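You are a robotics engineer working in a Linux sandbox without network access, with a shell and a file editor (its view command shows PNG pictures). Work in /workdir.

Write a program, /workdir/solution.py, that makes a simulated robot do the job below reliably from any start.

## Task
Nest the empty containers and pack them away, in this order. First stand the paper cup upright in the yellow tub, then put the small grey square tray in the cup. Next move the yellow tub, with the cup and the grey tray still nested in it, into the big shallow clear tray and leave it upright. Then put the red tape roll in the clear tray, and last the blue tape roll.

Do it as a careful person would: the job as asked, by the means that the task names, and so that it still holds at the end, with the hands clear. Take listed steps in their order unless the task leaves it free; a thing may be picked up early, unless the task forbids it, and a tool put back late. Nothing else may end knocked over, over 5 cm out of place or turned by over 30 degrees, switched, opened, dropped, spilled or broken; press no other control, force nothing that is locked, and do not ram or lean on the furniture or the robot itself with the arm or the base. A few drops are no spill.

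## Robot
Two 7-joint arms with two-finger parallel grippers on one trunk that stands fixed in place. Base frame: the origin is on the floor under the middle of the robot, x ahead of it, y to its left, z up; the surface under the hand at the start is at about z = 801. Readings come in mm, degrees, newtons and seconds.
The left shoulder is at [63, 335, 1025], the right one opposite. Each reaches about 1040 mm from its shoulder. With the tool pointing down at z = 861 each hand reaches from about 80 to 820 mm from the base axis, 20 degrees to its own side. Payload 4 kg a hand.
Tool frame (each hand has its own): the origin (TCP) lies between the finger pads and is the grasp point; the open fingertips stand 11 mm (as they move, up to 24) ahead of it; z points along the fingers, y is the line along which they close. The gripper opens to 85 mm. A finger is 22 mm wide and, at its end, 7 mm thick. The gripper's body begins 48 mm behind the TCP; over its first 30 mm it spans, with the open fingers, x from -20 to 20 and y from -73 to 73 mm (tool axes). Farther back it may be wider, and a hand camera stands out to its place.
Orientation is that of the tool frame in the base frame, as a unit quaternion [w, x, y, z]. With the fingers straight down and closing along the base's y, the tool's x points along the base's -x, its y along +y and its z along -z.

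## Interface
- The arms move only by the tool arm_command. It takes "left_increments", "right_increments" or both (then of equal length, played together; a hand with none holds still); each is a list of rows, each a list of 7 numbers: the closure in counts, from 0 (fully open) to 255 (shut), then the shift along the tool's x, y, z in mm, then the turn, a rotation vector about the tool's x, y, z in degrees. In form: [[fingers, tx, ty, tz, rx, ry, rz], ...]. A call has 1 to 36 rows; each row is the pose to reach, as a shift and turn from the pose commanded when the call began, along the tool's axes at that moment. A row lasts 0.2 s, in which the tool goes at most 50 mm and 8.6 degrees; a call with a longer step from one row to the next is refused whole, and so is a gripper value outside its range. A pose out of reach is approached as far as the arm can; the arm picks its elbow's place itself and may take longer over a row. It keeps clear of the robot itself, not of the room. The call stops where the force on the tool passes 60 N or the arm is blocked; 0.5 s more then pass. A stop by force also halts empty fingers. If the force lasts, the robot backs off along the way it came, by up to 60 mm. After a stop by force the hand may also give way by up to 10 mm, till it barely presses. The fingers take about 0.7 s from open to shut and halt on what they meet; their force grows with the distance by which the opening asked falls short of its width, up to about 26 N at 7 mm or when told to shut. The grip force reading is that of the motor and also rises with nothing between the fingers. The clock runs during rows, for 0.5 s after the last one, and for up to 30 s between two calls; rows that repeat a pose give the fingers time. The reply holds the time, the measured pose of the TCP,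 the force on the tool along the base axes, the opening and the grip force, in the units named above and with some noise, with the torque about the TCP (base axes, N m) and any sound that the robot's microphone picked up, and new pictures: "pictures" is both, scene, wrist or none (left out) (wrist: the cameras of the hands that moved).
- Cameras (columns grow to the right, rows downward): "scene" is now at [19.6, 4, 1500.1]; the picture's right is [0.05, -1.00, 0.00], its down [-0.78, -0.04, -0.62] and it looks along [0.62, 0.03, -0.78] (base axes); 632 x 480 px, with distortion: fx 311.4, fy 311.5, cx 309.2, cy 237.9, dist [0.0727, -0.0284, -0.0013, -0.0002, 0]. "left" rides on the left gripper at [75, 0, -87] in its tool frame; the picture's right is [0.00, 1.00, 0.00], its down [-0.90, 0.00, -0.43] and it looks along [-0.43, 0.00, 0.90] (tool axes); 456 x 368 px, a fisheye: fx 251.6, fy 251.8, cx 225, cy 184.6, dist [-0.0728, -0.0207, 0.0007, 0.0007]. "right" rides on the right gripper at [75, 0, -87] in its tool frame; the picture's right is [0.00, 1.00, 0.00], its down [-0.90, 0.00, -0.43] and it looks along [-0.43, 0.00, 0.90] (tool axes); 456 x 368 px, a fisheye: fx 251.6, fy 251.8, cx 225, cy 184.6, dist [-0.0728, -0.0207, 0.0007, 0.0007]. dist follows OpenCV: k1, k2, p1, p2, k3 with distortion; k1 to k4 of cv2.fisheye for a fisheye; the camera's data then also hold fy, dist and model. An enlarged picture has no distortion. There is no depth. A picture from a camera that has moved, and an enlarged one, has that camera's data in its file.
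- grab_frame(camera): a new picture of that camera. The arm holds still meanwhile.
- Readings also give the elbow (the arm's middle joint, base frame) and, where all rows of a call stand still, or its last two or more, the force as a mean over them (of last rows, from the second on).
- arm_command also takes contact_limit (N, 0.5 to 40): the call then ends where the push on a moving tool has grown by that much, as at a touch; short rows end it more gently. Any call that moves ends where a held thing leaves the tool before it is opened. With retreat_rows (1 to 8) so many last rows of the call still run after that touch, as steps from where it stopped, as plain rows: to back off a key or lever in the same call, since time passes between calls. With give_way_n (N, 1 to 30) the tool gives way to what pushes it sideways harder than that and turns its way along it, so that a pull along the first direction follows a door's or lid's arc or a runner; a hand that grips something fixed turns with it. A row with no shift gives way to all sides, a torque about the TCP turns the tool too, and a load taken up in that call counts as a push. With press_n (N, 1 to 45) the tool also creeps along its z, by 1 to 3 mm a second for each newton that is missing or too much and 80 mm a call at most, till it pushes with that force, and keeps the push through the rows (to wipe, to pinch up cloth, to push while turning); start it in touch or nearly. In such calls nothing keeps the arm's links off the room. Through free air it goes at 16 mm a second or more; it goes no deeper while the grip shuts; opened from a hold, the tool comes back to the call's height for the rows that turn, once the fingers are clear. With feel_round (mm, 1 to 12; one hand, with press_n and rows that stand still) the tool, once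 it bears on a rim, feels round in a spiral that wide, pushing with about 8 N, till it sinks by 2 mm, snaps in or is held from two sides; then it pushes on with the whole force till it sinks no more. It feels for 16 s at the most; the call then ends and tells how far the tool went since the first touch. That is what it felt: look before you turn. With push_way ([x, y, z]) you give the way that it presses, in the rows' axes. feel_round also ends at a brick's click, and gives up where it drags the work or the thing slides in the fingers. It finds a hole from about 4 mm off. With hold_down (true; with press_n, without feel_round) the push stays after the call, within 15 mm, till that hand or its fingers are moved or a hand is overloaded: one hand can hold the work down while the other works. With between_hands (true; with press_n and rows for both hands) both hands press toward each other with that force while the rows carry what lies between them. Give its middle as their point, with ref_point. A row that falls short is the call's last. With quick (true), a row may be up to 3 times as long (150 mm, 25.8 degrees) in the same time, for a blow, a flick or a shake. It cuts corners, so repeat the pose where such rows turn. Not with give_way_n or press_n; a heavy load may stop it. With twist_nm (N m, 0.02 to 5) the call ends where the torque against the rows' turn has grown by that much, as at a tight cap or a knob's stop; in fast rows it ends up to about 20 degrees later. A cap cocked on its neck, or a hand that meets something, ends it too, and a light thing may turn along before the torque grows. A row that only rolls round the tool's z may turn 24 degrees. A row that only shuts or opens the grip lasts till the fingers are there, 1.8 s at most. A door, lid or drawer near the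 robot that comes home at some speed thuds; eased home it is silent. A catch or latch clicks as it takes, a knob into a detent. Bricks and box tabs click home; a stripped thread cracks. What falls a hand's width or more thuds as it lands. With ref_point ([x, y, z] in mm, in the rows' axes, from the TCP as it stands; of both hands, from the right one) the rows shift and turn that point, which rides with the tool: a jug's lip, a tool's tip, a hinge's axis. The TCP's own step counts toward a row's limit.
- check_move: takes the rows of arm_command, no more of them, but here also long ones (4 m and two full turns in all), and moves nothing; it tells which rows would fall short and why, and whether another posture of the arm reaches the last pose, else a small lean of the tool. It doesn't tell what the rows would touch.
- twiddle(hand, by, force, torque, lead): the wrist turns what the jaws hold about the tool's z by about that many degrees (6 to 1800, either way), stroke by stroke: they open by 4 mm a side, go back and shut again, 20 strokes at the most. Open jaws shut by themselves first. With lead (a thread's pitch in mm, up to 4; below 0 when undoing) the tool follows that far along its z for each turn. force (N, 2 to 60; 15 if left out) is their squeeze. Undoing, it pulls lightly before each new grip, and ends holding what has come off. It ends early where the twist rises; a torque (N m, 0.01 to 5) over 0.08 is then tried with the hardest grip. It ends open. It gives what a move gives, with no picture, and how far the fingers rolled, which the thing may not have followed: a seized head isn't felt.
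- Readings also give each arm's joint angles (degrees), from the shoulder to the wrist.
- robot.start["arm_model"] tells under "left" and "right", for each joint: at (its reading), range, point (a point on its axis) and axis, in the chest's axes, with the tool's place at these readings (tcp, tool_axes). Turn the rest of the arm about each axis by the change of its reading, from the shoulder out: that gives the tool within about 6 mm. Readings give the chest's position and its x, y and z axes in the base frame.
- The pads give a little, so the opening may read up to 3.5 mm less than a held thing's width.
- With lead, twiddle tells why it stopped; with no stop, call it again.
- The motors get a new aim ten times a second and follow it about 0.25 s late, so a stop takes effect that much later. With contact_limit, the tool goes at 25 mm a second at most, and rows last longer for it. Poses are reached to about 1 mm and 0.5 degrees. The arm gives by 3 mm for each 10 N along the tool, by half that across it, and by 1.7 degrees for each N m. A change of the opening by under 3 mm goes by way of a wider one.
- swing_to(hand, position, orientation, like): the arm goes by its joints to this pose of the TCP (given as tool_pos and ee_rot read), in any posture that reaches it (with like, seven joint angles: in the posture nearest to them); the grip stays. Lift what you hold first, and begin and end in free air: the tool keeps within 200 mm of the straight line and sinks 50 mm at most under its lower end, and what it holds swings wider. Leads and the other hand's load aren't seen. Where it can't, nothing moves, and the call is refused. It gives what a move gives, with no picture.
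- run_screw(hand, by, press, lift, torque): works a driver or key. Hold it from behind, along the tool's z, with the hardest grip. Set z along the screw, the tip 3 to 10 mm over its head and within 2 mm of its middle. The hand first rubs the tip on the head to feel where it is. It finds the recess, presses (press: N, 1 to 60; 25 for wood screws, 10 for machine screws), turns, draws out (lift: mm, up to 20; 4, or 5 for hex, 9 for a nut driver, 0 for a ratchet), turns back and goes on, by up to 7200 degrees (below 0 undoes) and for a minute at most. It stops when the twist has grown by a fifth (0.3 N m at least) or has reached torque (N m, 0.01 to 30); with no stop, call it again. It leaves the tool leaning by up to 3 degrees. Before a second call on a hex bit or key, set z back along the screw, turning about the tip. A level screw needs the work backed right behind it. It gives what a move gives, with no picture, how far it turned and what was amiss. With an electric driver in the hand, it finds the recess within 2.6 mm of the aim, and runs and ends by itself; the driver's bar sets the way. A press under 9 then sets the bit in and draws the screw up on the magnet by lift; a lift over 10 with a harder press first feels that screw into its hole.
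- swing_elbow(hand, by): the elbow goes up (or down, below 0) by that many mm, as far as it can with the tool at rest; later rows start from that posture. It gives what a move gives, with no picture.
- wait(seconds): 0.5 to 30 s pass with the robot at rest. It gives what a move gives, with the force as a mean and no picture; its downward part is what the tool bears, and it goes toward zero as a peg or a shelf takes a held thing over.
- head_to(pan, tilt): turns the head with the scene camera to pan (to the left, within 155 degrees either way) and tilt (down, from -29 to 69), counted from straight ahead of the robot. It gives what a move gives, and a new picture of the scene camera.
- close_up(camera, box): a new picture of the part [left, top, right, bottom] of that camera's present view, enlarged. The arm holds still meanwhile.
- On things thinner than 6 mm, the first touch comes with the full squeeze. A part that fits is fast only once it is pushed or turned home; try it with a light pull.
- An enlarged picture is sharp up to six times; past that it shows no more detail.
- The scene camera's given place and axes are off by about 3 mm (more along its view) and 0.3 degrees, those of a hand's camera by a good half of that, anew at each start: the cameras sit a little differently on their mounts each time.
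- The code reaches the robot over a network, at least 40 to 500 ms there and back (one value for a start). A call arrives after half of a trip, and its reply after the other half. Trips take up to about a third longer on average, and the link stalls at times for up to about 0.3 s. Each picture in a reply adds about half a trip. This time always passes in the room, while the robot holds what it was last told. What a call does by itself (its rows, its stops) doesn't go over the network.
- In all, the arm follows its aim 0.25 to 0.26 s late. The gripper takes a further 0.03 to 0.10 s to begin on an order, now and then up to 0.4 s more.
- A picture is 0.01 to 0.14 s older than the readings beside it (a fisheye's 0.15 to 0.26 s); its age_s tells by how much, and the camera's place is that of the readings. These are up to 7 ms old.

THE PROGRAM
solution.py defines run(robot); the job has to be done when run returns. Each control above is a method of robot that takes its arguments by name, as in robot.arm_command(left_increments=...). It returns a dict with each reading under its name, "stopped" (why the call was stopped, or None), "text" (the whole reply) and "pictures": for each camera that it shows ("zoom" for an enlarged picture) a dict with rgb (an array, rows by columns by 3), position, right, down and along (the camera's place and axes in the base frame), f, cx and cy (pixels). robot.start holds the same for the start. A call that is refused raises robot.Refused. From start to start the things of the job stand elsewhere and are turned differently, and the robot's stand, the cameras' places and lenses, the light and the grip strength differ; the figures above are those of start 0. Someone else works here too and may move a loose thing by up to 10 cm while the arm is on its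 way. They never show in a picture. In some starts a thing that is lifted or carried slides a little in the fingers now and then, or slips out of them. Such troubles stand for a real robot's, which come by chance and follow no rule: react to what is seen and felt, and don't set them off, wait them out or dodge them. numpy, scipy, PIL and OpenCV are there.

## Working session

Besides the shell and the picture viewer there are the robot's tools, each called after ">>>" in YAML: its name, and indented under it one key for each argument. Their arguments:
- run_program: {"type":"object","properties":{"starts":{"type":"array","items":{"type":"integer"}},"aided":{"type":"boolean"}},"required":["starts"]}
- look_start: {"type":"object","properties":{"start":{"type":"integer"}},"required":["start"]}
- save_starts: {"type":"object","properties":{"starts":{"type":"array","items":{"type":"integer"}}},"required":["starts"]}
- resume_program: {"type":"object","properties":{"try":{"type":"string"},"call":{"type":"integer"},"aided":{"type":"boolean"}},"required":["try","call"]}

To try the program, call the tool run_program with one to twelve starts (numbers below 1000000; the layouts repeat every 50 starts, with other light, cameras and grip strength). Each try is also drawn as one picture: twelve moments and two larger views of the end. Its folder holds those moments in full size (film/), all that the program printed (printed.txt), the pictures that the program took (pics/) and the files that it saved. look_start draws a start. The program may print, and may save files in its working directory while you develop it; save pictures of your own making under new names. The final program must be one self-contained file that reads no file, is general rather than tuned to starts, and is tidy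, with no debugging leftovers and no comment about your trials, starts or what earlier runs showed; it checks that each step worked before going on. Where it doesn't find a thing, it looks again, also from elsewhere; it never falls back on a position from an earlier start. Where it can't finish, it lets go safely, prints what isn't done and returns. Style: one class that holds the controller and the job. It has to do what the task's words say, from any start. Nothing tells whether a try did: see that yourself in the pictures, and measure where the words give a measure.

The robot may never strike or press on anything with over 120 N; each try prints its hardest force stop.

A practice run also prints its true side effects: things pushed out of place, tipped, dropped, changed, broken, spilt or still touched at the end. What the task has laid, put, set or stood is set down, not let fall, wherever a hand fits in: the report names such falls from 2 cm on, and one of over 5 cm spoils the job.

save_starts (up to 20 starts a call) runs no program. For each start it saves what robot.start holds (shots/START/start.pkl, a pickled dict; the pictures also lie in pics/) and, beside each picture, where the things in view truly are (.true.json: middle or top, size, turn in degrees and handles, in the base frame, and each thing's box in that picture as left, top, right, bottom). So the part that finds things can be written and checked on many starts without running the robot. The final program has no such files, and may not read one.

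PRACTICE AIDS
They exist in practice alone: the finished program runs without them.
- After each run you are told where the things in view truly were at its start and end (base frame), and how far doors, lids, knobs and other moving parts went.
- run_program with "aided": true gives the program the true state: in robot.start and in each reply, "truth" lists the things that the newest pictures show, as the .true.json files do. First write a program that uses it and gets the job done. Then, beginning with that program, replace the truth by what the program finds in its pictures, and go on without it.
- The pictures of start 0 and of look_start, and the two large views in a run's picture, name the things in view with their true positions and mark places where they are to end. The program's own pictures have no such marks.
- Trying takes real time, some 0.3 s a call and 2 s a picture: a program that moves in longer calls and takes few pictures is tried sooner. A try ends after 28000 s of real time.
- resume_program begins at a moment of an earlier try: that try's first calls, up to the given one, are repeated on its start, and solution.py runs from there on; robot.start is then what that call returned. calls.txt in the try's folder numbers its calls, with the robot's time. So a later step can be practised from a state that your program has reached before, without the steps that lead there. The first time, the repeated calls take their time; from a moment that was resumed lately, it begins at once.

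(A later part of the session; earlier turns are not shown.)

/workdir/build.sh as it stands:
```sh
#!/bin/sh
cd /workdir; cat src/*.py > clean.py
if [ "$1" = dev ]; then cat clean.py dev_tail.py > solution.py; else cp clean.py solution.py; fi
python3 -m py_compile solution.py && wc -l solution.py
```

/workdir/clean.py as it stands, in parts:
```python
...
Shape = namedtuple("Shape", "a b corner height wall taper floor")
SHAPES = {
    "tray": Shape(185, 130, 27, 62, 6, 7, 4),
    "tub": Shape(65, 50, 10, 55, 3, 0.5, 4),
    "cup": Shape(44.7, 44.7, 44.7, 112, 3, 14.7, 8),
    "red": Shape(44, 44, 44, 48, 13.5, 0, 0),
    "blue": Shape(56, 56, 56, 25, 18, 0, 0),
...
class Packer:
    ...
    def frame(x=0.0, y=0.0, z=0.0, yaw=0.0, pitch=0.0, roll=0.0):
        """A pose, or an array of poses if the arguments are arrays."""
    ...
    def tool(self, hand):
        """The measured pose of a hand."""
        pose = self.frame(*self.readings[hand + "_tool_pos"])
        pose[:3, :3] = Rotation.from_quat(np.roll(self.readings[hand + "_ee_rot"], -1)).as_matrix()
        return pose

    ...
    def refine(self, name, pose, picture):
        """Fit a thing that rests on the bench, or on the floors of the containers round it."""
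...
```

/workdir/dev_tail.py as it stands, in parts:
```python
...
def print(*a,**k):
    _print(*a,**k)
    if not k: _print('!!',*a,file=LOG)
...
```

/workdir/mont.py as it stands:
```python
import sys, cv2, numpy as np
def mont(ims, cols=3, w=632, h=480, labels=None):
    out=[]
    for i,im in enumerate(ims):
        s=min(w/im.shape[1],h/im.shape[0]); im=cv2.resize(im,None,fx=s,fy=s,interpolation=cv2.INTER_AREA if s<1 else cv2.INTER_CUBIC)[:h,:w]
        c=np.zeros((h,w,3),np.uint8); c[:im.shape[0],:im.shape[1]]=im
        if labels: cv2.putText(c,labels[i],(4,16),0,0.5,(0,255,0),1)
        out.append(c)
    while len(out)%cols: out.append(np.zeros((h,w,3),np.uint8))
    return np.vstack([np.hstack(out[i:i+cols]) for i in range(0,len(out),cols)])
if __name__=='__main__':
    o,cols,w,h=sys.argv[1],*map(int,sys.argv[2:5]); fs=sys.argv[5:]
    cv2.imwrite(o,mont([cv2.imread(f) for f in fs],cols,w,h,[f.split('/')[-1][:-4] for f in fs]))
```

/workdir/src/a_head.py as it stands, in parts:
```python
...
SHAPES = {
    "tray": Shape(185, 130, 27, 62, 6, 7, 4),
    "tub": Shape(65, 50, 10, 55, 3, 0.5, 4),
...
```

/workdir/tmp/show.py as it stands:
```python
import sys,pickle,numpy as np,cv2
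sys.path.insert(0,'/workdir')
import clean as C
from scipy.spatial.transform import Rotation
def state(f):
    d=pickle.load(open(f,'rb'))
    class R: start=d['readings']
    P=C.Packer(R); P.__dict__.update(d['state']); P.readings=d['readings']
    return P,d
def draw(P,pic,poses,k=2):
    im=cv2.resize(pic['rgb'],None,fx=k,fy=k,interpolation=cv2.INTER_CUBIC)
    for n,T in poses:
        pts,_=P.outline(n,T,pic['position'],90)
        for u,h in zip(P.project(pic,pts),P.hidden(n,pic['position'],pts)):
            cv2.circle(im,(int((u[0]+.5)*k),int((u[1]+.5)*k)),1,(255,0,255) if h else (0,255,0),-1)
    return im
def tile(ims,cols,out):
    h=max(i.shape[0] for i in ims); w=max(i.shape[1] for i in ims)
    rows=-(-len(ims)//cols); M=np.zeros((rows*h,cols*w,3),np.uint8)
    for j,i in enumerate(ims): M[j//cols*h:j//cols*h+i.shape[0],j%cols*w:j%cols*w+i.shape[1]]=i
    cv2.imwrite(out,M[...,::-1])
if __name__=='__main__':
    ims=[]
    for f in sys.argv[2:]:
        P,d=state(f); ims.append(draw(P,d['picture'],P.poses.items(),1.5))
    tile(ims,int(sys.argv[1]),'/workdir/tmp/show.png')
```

```bash
cd /workdir; for s in 53 58; do echo == $s; grep -B5 -A0 'slipped' runs/009_start$s/log.txt | cut -c1-260; done; echo; grep -E 'load.*tub|tub->|!!' runs/009_start56/log.txt | cut -c1-180 | head -50; grep -h -E 'see.*(left|right) tray' runs/009*/log.txt | cut -c1-120 | awk 'NR%2==0'
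```

```text
== 53
  #21 arm_com left n13 cl3 [506.6 -59.1 915.1] w36.5 F[-0.3, -0.3, 0.5] q[ 36  34  -6  87   2  42 -22] stray 21 room 365 t37.4  
  #22 arm_com left n2 cl [506.7 -59.1 915.2] w5.0 F[-0.4, -0.2, -0.1] q[ 36  34  -6  87   2  42 -22] stray 21 room 365 t38.8  
  #23 arm_com left n1 cl [506.8 -58.9 939.3] w5.0 F[1.0, -0.3, 0.1] q[ 36  33  -6  85   2  46 -22] stray 23 room 365 t39.6  
  load#25 cup q0.95 before [ 495.3 -100.3  881.2] ERR [ 0.3 -0.3 -0.8] yaw 0.0 tilt 0/1 after [495.7 -99.9 881.6] ERR [ 0.7  0.1 -0.4] yaw 0.0 tilt 0/1
  #26 arm_com left n10 cl [485.1 122.3 999.4] w0.2 F[-0.1, -0.6, 0.6] q[ 22  14  -3 102  -2  47 -19] stray 8 room 408 t43.4  
!! Looking again: the paper cup slipped out of the fingers.
== 58
  #90 arm_com right n12 cl3 [541.3 -82.5 860.2] w18.2 F[-0.3, 0.5, -0.1] q[  55   35   18  112   58   21 -107] stray 50 room 292 t152.5  
  #91 arm_com right n2 cl [541.6 -82.2 860.6] w2.8 F[-0.2, -1.3, 1.1] q[  55   35   18  112   57   22 -107] stray 50 room 292 t154.8  
  #92 arm_com right n1 cl [539.3 -82.3 884.5] w2.8 F[0.6, 0.4, -1.8] q[  53   32   15  111   54   25 -102] stray 33 room 292 t155.9  
  load#94 tub q1.00 before [594.7 -44.4 852.1] ERR [ 0.7 -0.4 -0.9] yaw -0.2 tilt 0/1 after [594.2 -44.2 852.2] ERR [ 0.2 -0.2 -0.8] yaw -0.2 tilt 1/1
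  #95 arm_com right n10 cl [610.8 -85.2 951.8] w0.0 F[0.5, -2.4, -0.6] q[ 41  30   6  97  41  34 -77] stray 10 room 292 t159.6 stopped in row 7 (right hand): the held thing left the tool; the commanded pose is now the measured one 
!! Looking again: the yellow tub slipped out of the fingers.

PLAN#77 tub->None right cost 153 lean 15 pick [562.1 -55.8 861. ] place [623.4  47.5 861. ] 2.0s
  load#92 tub q0.90 before [541.4   7.4 852.4] ERR [ 0.4 -0.6 -0.6] yaw -0.2 tilt 0/0 after [541.5   7.2 852.1] ERR [ 0.5 -0.8 -0.9] yaw -0.4 tilt 1/0
  load#97 tub q0.87 before [688.3  50.9 860.5] ERR [-0.7 -0.1 -1.5] yaw 0.0 tilt 1/1 after [688.2  50.9 860.3] ERR [-0.8 -0.1 -1.7] yaw -0.0 tilt 1/1
PLAN#97 tub->None right cost 46 lean 15 pick [622.   48.2 893.5] place [623.3  47.8 861.7] 0.1s
PLAN#112 tub->tray right cost 170 lean 58 pick [622.9  74.  861.1] place [983.  -73.8 865.1] 2.0s
  load#127 tub q1.00 before [690.3  49.3 852.6] ERR [ 0.3  0.3 -1.4] yaw -0.1 tilt 0/0 after [690.4  49.  852.8] ERR [ 0.4  0.  -1.2] yaw -0.2 tilt 0/0
  load#131 tub q1.00 before [1039.2 -117.4  921. ] ERR [ 0.2 -0.4 -1. ] yaw -0.2 tilt 0/0 after [1039.5 -117.4  921. ] ERR [ 0.5 -0.4 -1. ] yaw -0.2 tilt 0/0
PLAN#131 tub->tray right cost 105 lean 58 pick [983.8 -75.7 953.3] place [1011.6  -86.5  865.3] 0.3s
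  load#134 tub q1.00 before [1055.  -139.6  920.2] ERR [ 0.  -0.6 -0.8] yaw -0.1 tilt 0/0 after [1054.9 -139.9  920.2] ERR [-0.1 -0.9 -0.8] yaw -0.3 tilt 0/0
PLAN#134 tub->tray right cost 107 lean 58 pick [1012.   -85.3  953.2] place [1017.4 -111.4  865.4] 0.3s
  load#137 tub q1.00 before [1060.  -165.8  912.7] ERR [ 0.  -0.8 -0.3] yaw -0.8 tilt 0/0 after [1060.2 -165.8  912.5] ERR [ 0.2 -0.8 -0.5] yaw -0.8 tilt 0/0
PLAN#137 tub->tray right cost 69 lean 58 pick [1017.4 -110.8  945.3] place [1017.7 -108.2  865.7] 0.3s
  load#142 tub q0.89 before [1060.  -162.8  913.1] ERR [2.  0.2 6.1] yaw 0.0 tilt 0/6 after [1057.2 -163.1  906.9] ERR [-0.8 -0.1 -0.1] yaw 0.4 tilt 6/6
PLAN#142 tub->tray right cost 58 lean 63 pick [1017.  -108.5  946.6] place [1028.3 -107.5  868.3] 0.4s
  load#147 tub q0.93 before [1070.9 -161.9  916.2] ERR [-1.1 -0.9  0.2] yaw -0.1 tilt 1/0 after [1071.6 -161.9  916. ] ERR [-0.4 -0.9 -0. ] yaw -0.1 tilt 0/0
PLAN#147 tub->tray right cost 108 lean 63 pick [1027.8 -107.2  952.5] place [992.   13.6 868.8] 0.6s
  load#150 tub q0.90 before [1049.   -31.3  918.5] ERR [-0.  -0.3  0.5] yaw 0.4 tilt 0/0 after [1049.2  -31.2  918.1] ERR [ 0.2 -0.2  0.1] yaw 0.4 tilt 0/0
PLAN#150 tub->tray right cost 70 lean 63 pick [992.9  10.7 955. ] place [986.9  14.8 869.1] 0.4s
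!! Looking again: the yellow tub did not come to stand.
PLAN#152 tub->None right cost 63 lean 63 pick [987.5  16.4 927.5] place [723.9 225.3 865.1] 0.1s
  load#156 tub q0.90 before [790.4 200.8 922.3] ERR [ 0.4 -0.2 -0.7] yaw 0.1 tilt 0/0 after [790.3 200.9 922.2] ERR [ 0.3 -0.1 -0.8] yaw 0.2 tilt 0/0
PLAN#156 tub->None right cost 14 lean 63 pick [724.9 226.  959.2] place [723.9 225.4 865.1] 0.1s
PLAN#170 tub->tray right cost 153 lean 58 pick [721.2 226.1 861.1] place [983.1 -73.8 865.1] 1.8s
  load#185 tub q0.97 before [789.3 200.8 852.2] ERR [ 0.3 -0.2 -0.8] yaw -0.1 tilt 0/0 after [789.3 200.5 852.3] ERR [ 0.3 -0.5 -0.7] yaw -0.2 tilt 0/0
  load#189 tub q0.97 before [1040.1 -115.6  922.5] ERR [ 0.1 -0.6 -0.5] yaw -0.3 tilt 0/0 after [1040.2 -115.8  922.4] ERR [ 0.2 -0.8 -0.6] yaw -0.3 tilt 0/0
PLAN#189 tub->tray right cost 101 lean 58 pick [984.9 -73.9 955.8] place [1013.   -85.7  866.1] 0.4s
  load#192 tub q0.93 before [1054.2 -139.7  920.1] ERR [-0.8 -0.7 -0.9] yaw -0.4 tilt 0/0 after [1054.4 -139.8  919.9] ERR [-0.6 -0.8 -1.1] yaw -0.4 tilt 0/0
PLAN#192 tub->tray right cost 71 lean 58 pick [1011.7  -85.   953.6] place [1017.5  -99.1  866.3] 0.3s
  load#195 tub q0.97 before [1060.4 -153.9  912.2] ERR [ 0.4 -0.9 -0.8] yaw -0.4 tilt 0/0 after [1060.4 -154.   912.2] ERR [ 0.4 -1.  -0.8] yaw -0.4 tilt 0/0
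PLAN#195 tub->tray right cost 65 lean 58 pick [1017.7  -99.1  945.9] place [1017.5 -104.9  866.5] 0.3s
  load#200 tub q1.00 before [1059.3 -159.7  911.8] ERR [-0.7 -0.7 -1.2] yaw -0.3 tilt 1/1 after [1059.6 -159.8  912.1] ERR [-0.4 -0.8 -0.9] yaw -0.3 tilt 0/1
PLAN#200 tub->tray right cost 62 lean 58 pick [1017.  -105.1  946.4] place [1017.6 -106.5  866.7] 0.4s
  load#205 tub q1.00 before [1060.9 -160.5  909.8] ERR [-0.1 -0.5 -1.2] yaw 0.1 tilt 1/1 after [1061.  -160.5  909.8] ERR [-0.  -0.5 -1.2] yaw -0.0 tilt 1/1
PLAN#205 tub->tray right cost 61 lean 58 pick [1018.  -106.5  944.9] place [1017.  -107.3  866.9] 0.4s
  load#210 tub q1.00 before [1058.1 -161.6  911. ] ERR [ 0.1 -0.6 -1. ] yaw -0.3 tilt 1/2 after [1058.  -161.6  910.8] ERR [ 0.  -0.6 -1.2] yaw -0.4 tilt 1/2
PLAN#210 tub->tray right cost 59 lean 58 pick [1015.4 -107.4  946.3] place [1015.9 -106.7  867.1] 0.3s
!! Looking again: the yellow tub did not come to stand.
PLAN#212 tub->None right cost 59 lean 58 pick [1016.9 -106.3  921.3] place [725.  225.7 863.1] 0.1s
  load#216 tub q1.00 before [789.  198.9 918.8] ERR [-0.  -0.1 -1.2] yaw 0.1 tilt 0/1 after [788.8 198.9 918.6] ERR [-0.2 -0.1 -1.4] yaw 0.2 tilt 0/1
PLAN#216 tub->None right cost 10 lean 57 pick [724.4 224.3 953.4] place [725.2 225.8 863.3] 0.1s
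PLAN#229 tub->tray right cost 153 lean 58 pick [720.  226.9 861.2] place [982.9 -73.8 865.1] 1.8s
  load#244 tub q0.93 before [788.6 202.2 852.1] ERR [-0.4  0.2 -0.9] yaw -0.5 tilt 0/0 after [788.7 202.2 851.9] ERR [-0.3  0.2 -1.1] yaw -0.4 tilt 1/0
  load#249 tub q0.90 before [1035.9 -114.7  921.4] ERR [0.9 0.3 4.4] yaw 0.2 tilt 0/4 after [1034.2 -115.6  917.3] ERR [-0.8 -0.6  0.3] yaw 0.3 tilt 4/4
PLAN#249 tub->tray right cost 49 lean 62 pick [980.6 -73.  955.1] place [981.4 -71.7 868.2] 0.6s
!! cup>tub:r17 grey>cup:l12 tub>None:r15 tub>tray:r58 tub>tray:r58 tub>tray:r58 red>tray:l54 blue>tray:r30 | corner [ 369.5 -415. ] room 66 j5 33.6
  see#200 right tray q0.57 ok [999.  -27.6 832. ] ERR [-3.   7.4  0. ] yaw -0.0 tilt 0/0
  see#131 right tray q0.60 ok [1096.3  -69.6  832. ] ERR [118.3  94.4   0. ] yaw 44.5 tilt 0/0
  see#137 right tray q0.66 ok [1102.3  -78.6  832. ] ERR [124.3  85.4   0. ] yaw 45.0 tilt 0/0
  see#147 right tray q0.69 ok [1048.6  -22.   832. ] ERR [ 70.6 142.    0. ] yaw -45.1 tilt 0/0
  see#189 right tray q0.60 ok [1097.5  -68.8  832. ] ERR [119.5  95.2   0. ] yaw 44.5 tilt 0/0
  see#195 right tray q0.69 ok [1101.9  -75.7  832. ] ERR [123.9  88.3   0. ] yaw 44.8 tilt 0/0
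  see#205 right tray q0.67 ok [1101.7  -78.3  832. ] ERR [123.7  85.7   0. ] yaw 44.6 tilt 0/0
  see#249 right tray q0.60 ok [ 985.2 -160.1  832. ] ERR [7.2 3.9 0. ] yaw 2.1 tilt 0/0
  see#286 left tray q0.65 ok [ 977.1 -171.2  832. ] ERR [-0.9 -7.2  0. ] yaw 0.6 tilt 0/0
  see#322 right tray q0.59 ok [ 980.5 -156.3  832. ] ERR [2.5 7.7 0. ] yaw -0.8 tilt 0/0
  see#149 right tray q0.78 ok [922.7 -51.6 832. ] ERR [4.7 7.4 0. ] yaw -0.9 tilt 0/0
  see#124 right tray q0.72 ok [ 923.8 -211.5  832. ] ERR [ 8.8 -2.5  0. ] yaw -0.2 tilt 0/0
  see#207 right tray q0.73 ok [ 908.9 -212.   832. ] ERR [-6.1 -3.   0. ] yaw -3.2 tilt 0/0
```

```bash
cd /workdir; cat >> tmp/show.py <<'EOF'
EOF
cat > tmp/t1.py <<'EOF'
from show import *
ims=[]
for f in ['009_start56/st131','009_start56/st286','008_start50/st191','008_start50/st224']:
    P,d=state('/workdir/runs/'+f+'.pkl'); t=d['truth']['tray']; print(t)
    T=P.frame(t['centre'][0],t['centre'][1],801,t['yaw'])
    im=cv2.resize(d['picture']['rgb'],None,fx=1.7,fy=1.7,interpolation=cv2.INTER_CUBIC)
    im=draw(P,d['picture'],[('tray',T)],1.7)
    ims.append(im)
tile(ims,2,'/workdir/tmp/show.png')
EOF
cd tmp; python3 t1.py
```

```text
{'name': 'clear top tray', 'centre': [978.0, -164.0, 832.0], 'size': [370.0, 260.0, 62.0], 'yaw': 45.0, 'tilt': 0, 'foot_top_z': [801.0, 863.0]}
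{'name': 'clear top tray', 'centre': [978.0, -164.0, 832.0], 'size': [370.0, 260.0, 62.0], 'yaw': 45.0, 'tilt': 0, 'foot_top_z': [801.0, 863.0]}
{'name': 'clear top tray', 'centre': [946.0, -34.0, 832.0], 'size': [370.0, 260.0, 62.0], 'yaw': 113.0, 'tilt': 0, 'foot_top_z': [801.0, 863.0]}
{'name': 'clear top tray', 'centre': [946.0, -34.0, 832.0], 'size': [370.0, 260.0, 62.0], 'yaw': 113.0, 'tilt': 0, 'foot_top_z': [801.0, 863.0]}
```

View /workdir/tmp/show.png

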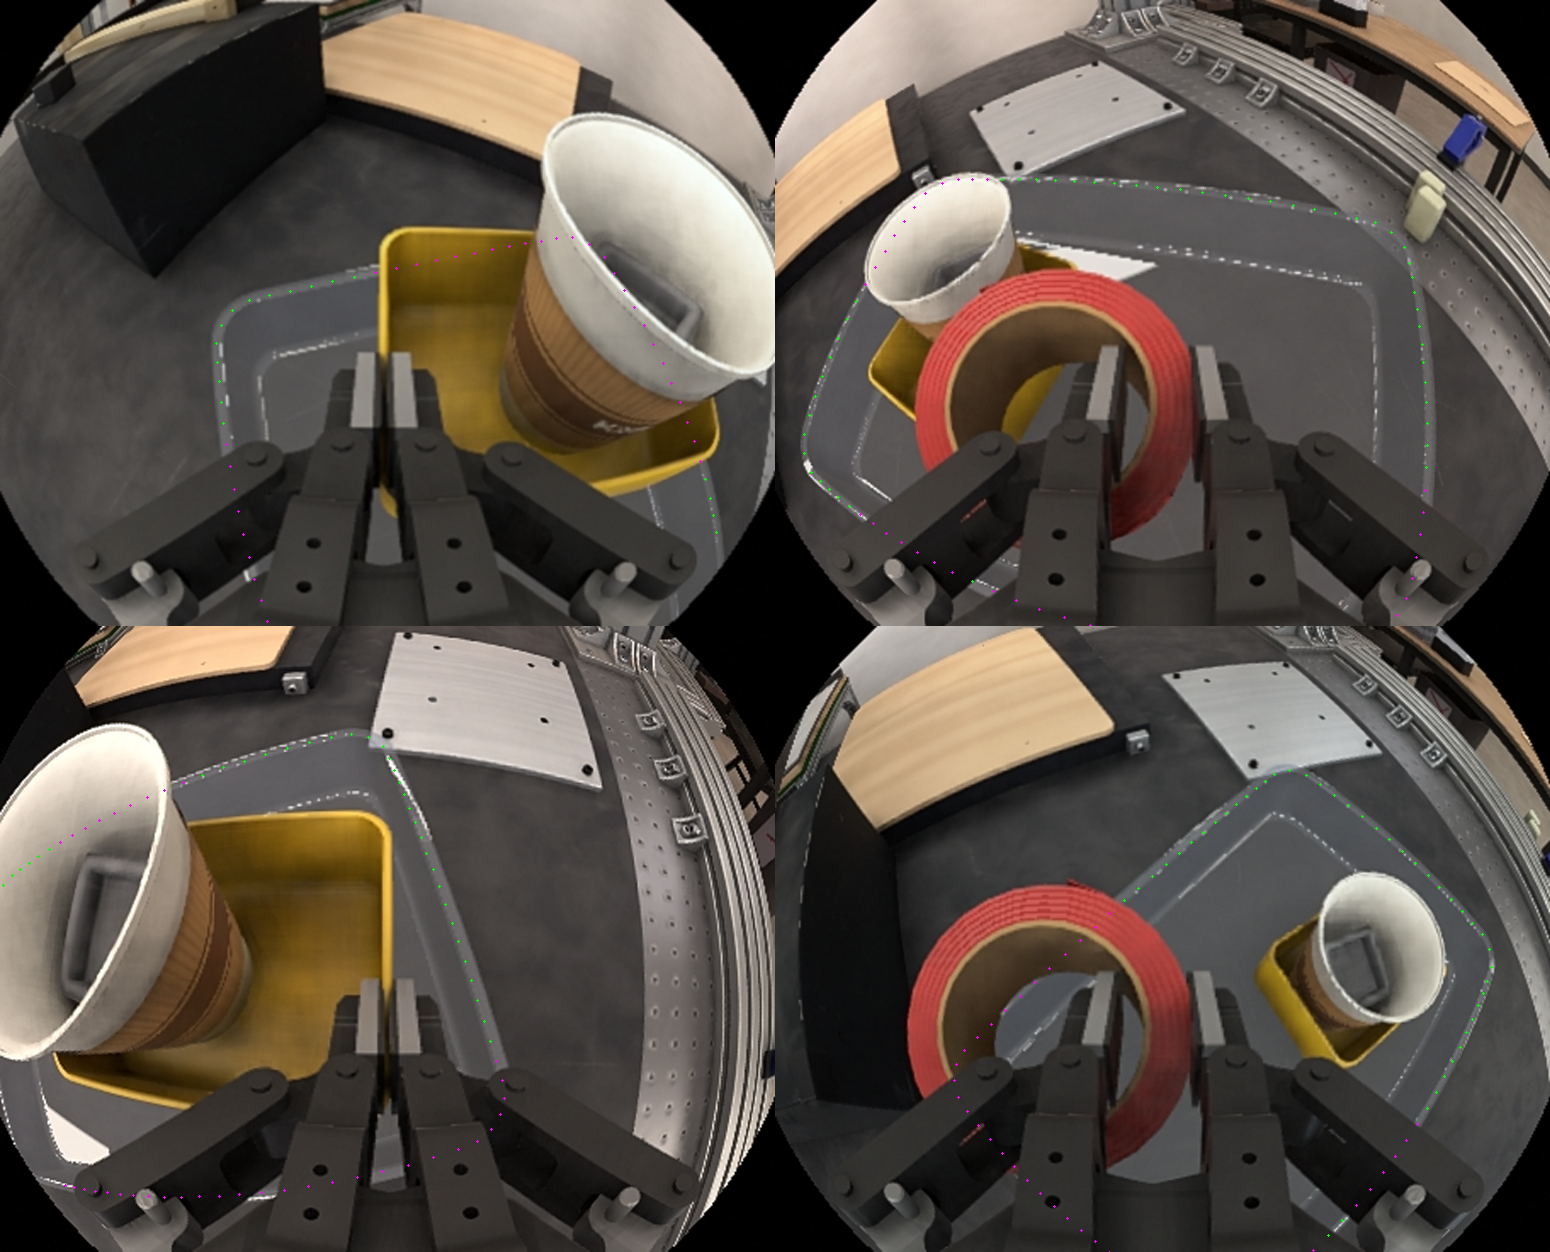

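```bash
cd /workdir/tmp; cat > t2.py <<'EOF'
from show import *
import glob
np.set_printoptions(precision=1,suppress=True,linewidth=200)
cases=[]
for f in sorted(glob.glob('/workdir/runs/00[89]*/st*.pkl')):
    P,d=state(f)
    if P.hand and P.load and 'tray' in d['truth']:
        t=d['truth']['tray']
        if np.linalg.norm(P.tool(P.hand)[:2,3]-t['centre'][:2])<200: cases.append((f,P,d,t))
print(len(cases))
def ev(sh):
    C.SHAPES['tray']=sh; E=[]
    for f,P,d,t in cases:
        T=P.frame(t['centre'][0]+3,t['centre'][1]-4,801,t['yaw']+.5)
        s,T2=P.refine('tray',T,d['picture'])
        E.append((s,np.linalg.norm(T2[:2,3]-t['centre'][:2]),abs((np.degrees(np.arctan2(T2[1,0],T2[0,0]))-t['yaw']+90)%180-90)))
    E=np.array(E); print(sh,'q',E[:,0].mean().round(2),E[:,0].min().round(2),'err',E[:,1].mean().round(1),E[:,1].max().round(1),'yaw',E[:,2].mean().round(2),E[:,2].max().round(1))
for g in (0,3,4,5,6,7):
  for h in (62,):
    for c in (27,32):
        ev(C.Shape(185+g,130+g,c,h,6+g,7+g,4))
for h in (58,60): ev(C.Shape(191,136,32,h,11,12,4))
EOF
python3 t2.py
```

```text
36
Shape(a=185, b=130, corner=27, height=62, wall=6, taper=7, floor=4) q 0.72 0.13 err 7.1 9.9 yaw 1.39 3.0
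Shape(a=185, b=130, corner=32, height=62, wall=6, taper=7, floor=4) q 0.71 0.17 err 7.5 10.8 yaw 1.51 3.3
Shape(a=188, b=133, corner=27, height=62, wall=9, taper=10, floor=4) q 0.82 0.13 err 3.0 6.6 yaw 0.49 1.1
Shape(a=188, b=133, corner=32, height=62, wall=9, taper=10, floor=4) q 0.82 0.17 err 3.3 6.6 yaw 0.55 1.3
Shape(a=189, b=134, corner=27, height=62, wall=10, taper=11, floor=4) q 0.83 0.13 err 2.3 10.0 yaw 0.28 1.0
Shape(a=189, b=134, corner=32, height=62, wall=10, taper=11, floor=4) q 0.83 0.17 err 2.2 5.8 yaw 0.31 1.0
Shape(a=190, b=135, corner=27, height=62, wall=11, taper=12, floor=4) q 0.83 0.13 err 1.5 6.7 yaw 0.38 1.1
Shape(a=190, b=135, corner=32, height=62, wall=11, taper=12, floor=4) q 0.83 0.13 err 1.7 10.5 yaw 0.33 0.8
Shape(a=191, b=136, corner=27, height=62, wall=12, taper=13, floor=4) q 0.82 0.13 err 1.9 7.5 yaw 0.54 1.2
Shape(a=191, b=136, corner=32, height=62, wall=12, taper=13, floor=4) q 0.82 0.13 err 1.9 11.5 yaw 0.53 1.2
Shape(a=192, b=137, corner=27, height=62, wall=13, taper=14, floor=4) q 0.8 0.13 err 2.9 7.4 yaw 0.84 1.7
Shape(a=192, b=137, corner=32, height=62, wall=13, taper=14, floor=4) q 0.81 0.13 err 2.6 8.5 yaw 0.82 1.6
Shape(a=191, b=136, corner=32, height=58, wall=11, taper=12, floor=4) q 0.82 0.17 err 4.1 10.9 yaw 0.44 1.3
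Shape(a=191, b=136, corner=32, height=60, wall=11, taper=12, floor=4) q 0.84 0.17 err 2.1 7.2 yaw 0.31 0.8
```

```bash
cd /workdir; sed -i 's/"tray": Shape(185, 130, 27, 62, 6, 7, 4)/"tray": Shape(190, 135, 29, 62, 10, 12, 4)/' src/a_head.py; ./build.sh dev; grep -h 'see.*head' runs/00[89]*/log.txt | awk '{n=$3; q=substr($4,2); c[n]++; s[n]+=q; if(!(n in m)||q<m[n])m[n]=q} END{for(n in c)print n,c[n],s[n]/c[n],m[n]}'; grep 'see.*head' runs/00[89]*/log.txt | awk 'substr($5,2)<0.7' | cut -c1-140 | awk 'NR%2==0' | head -30; cat runs/009_start56/calls.txt | tail -12 | cut -c1-150; ls runs/009_start56/pics | tail -12
```

```text
983 solution.py
tub 77 0.877273 0.57
grey 48 0.846667 0.74
red 77 0.957273 0.83
cup 77 0.957273 0.84
blue 79 0.970506 0.53
tray 77 0.812727 0.68
runs/008_start50/log.txt:  see#236 head tub q0.61 ok [ 954.7 -107.1  832.7] ERR [ 0.7  6.9 -0.3] yaw -0.8 tilt 0/0
runs/008_start50/log.txt:  see#299 head tub q0.61 ok [ 954.8 -107.1  832.7] ERR [ 0.8  6.9 -0.3] yaw -0.8 tilt 0/0
runs/009_start52/log.txt:  see#45 head tray q0.69 ok [ 798.7 -119.6  832. ] ERR [-5.3 -6.6  0. ] yaw -0.4 tilt 0/0
runs/009_start52/log.txt:  see#125 head tray q0.69 ok [ 798.8 -119.3  832. ] ERR [-5.2 -6.3  0. ] yaw -0.5 tilt 0/0
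runs/009_start52/log.txt:  see#197 head tray q0.68 ok [ 798.7 -119.2  832. ] ERR [-5.3 -6.2  0. ] yaw -0.5 tilt 0/0
runs/009_start52/log.txt:  see#269 head tray q0.69 ok [ 798.9 -119.1  832. ] ERR [-5.1 -6.1  0. ] yaw -0.5 tilt 0/0
runs/009_start56/log.txt:  see#5 head tub q0.68 ok [537.6   5.8 828.5] ERR [-3.4 -1.2 -0.5] yaw 1.0 tilt 0/0
runs/009_start56/log.txt:  see#332 head tub q0.68 ok [1031.4 -110.2  832.7] ERR [-7.6  0.8 -0.3] yaw 6.3 tilt 0/0
runs/009_start57/log.txt:  see#198 head blue q0.53 NO [789.4 -64.  817.8] ERR [-0.6 -2.  -0.2] yaw 0.0 tilt 0/0
runs/009_start58/log.txt:  see#220 head blue q0.59 ok [ 799.5 -287.8  817.9] ERR [-16.5  -1.8  -0.1] yaw 0.0 tilt 0/0
324 618.2 s arm_command
325 619.8 s arm_command
326 622.9 s arm_command
327 624.2 s arm_command
328 628.0 s arm_command
329 630.7 s arm_command
330 632.1 s head_to
331 632.6 s close_up
332 633.3 s close_up
333 634.0 s close_up
334 634.6 s close_up
335 635.3 s close_up
370_scene.json
370_scene.png
371_zoom.json
371_zoom.png
372_zoom.json
372_zoom.png
373_zoom.json
373_zoom.png
374_zoom.json
374_zoom.png
375_zoom.json
375_zoom.png
```

```bash
cd /workdir; f=""; for r in 008_start50 009_start56 009_start57 009_start58; do f="$f $(ls runs/$r/pics/*zoom.png | tail -4 | sed -n '1p;3p;4p')"; done; python3 mont.py tmp/show.png 3 500 380 $f
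```

```text
(no output)
```

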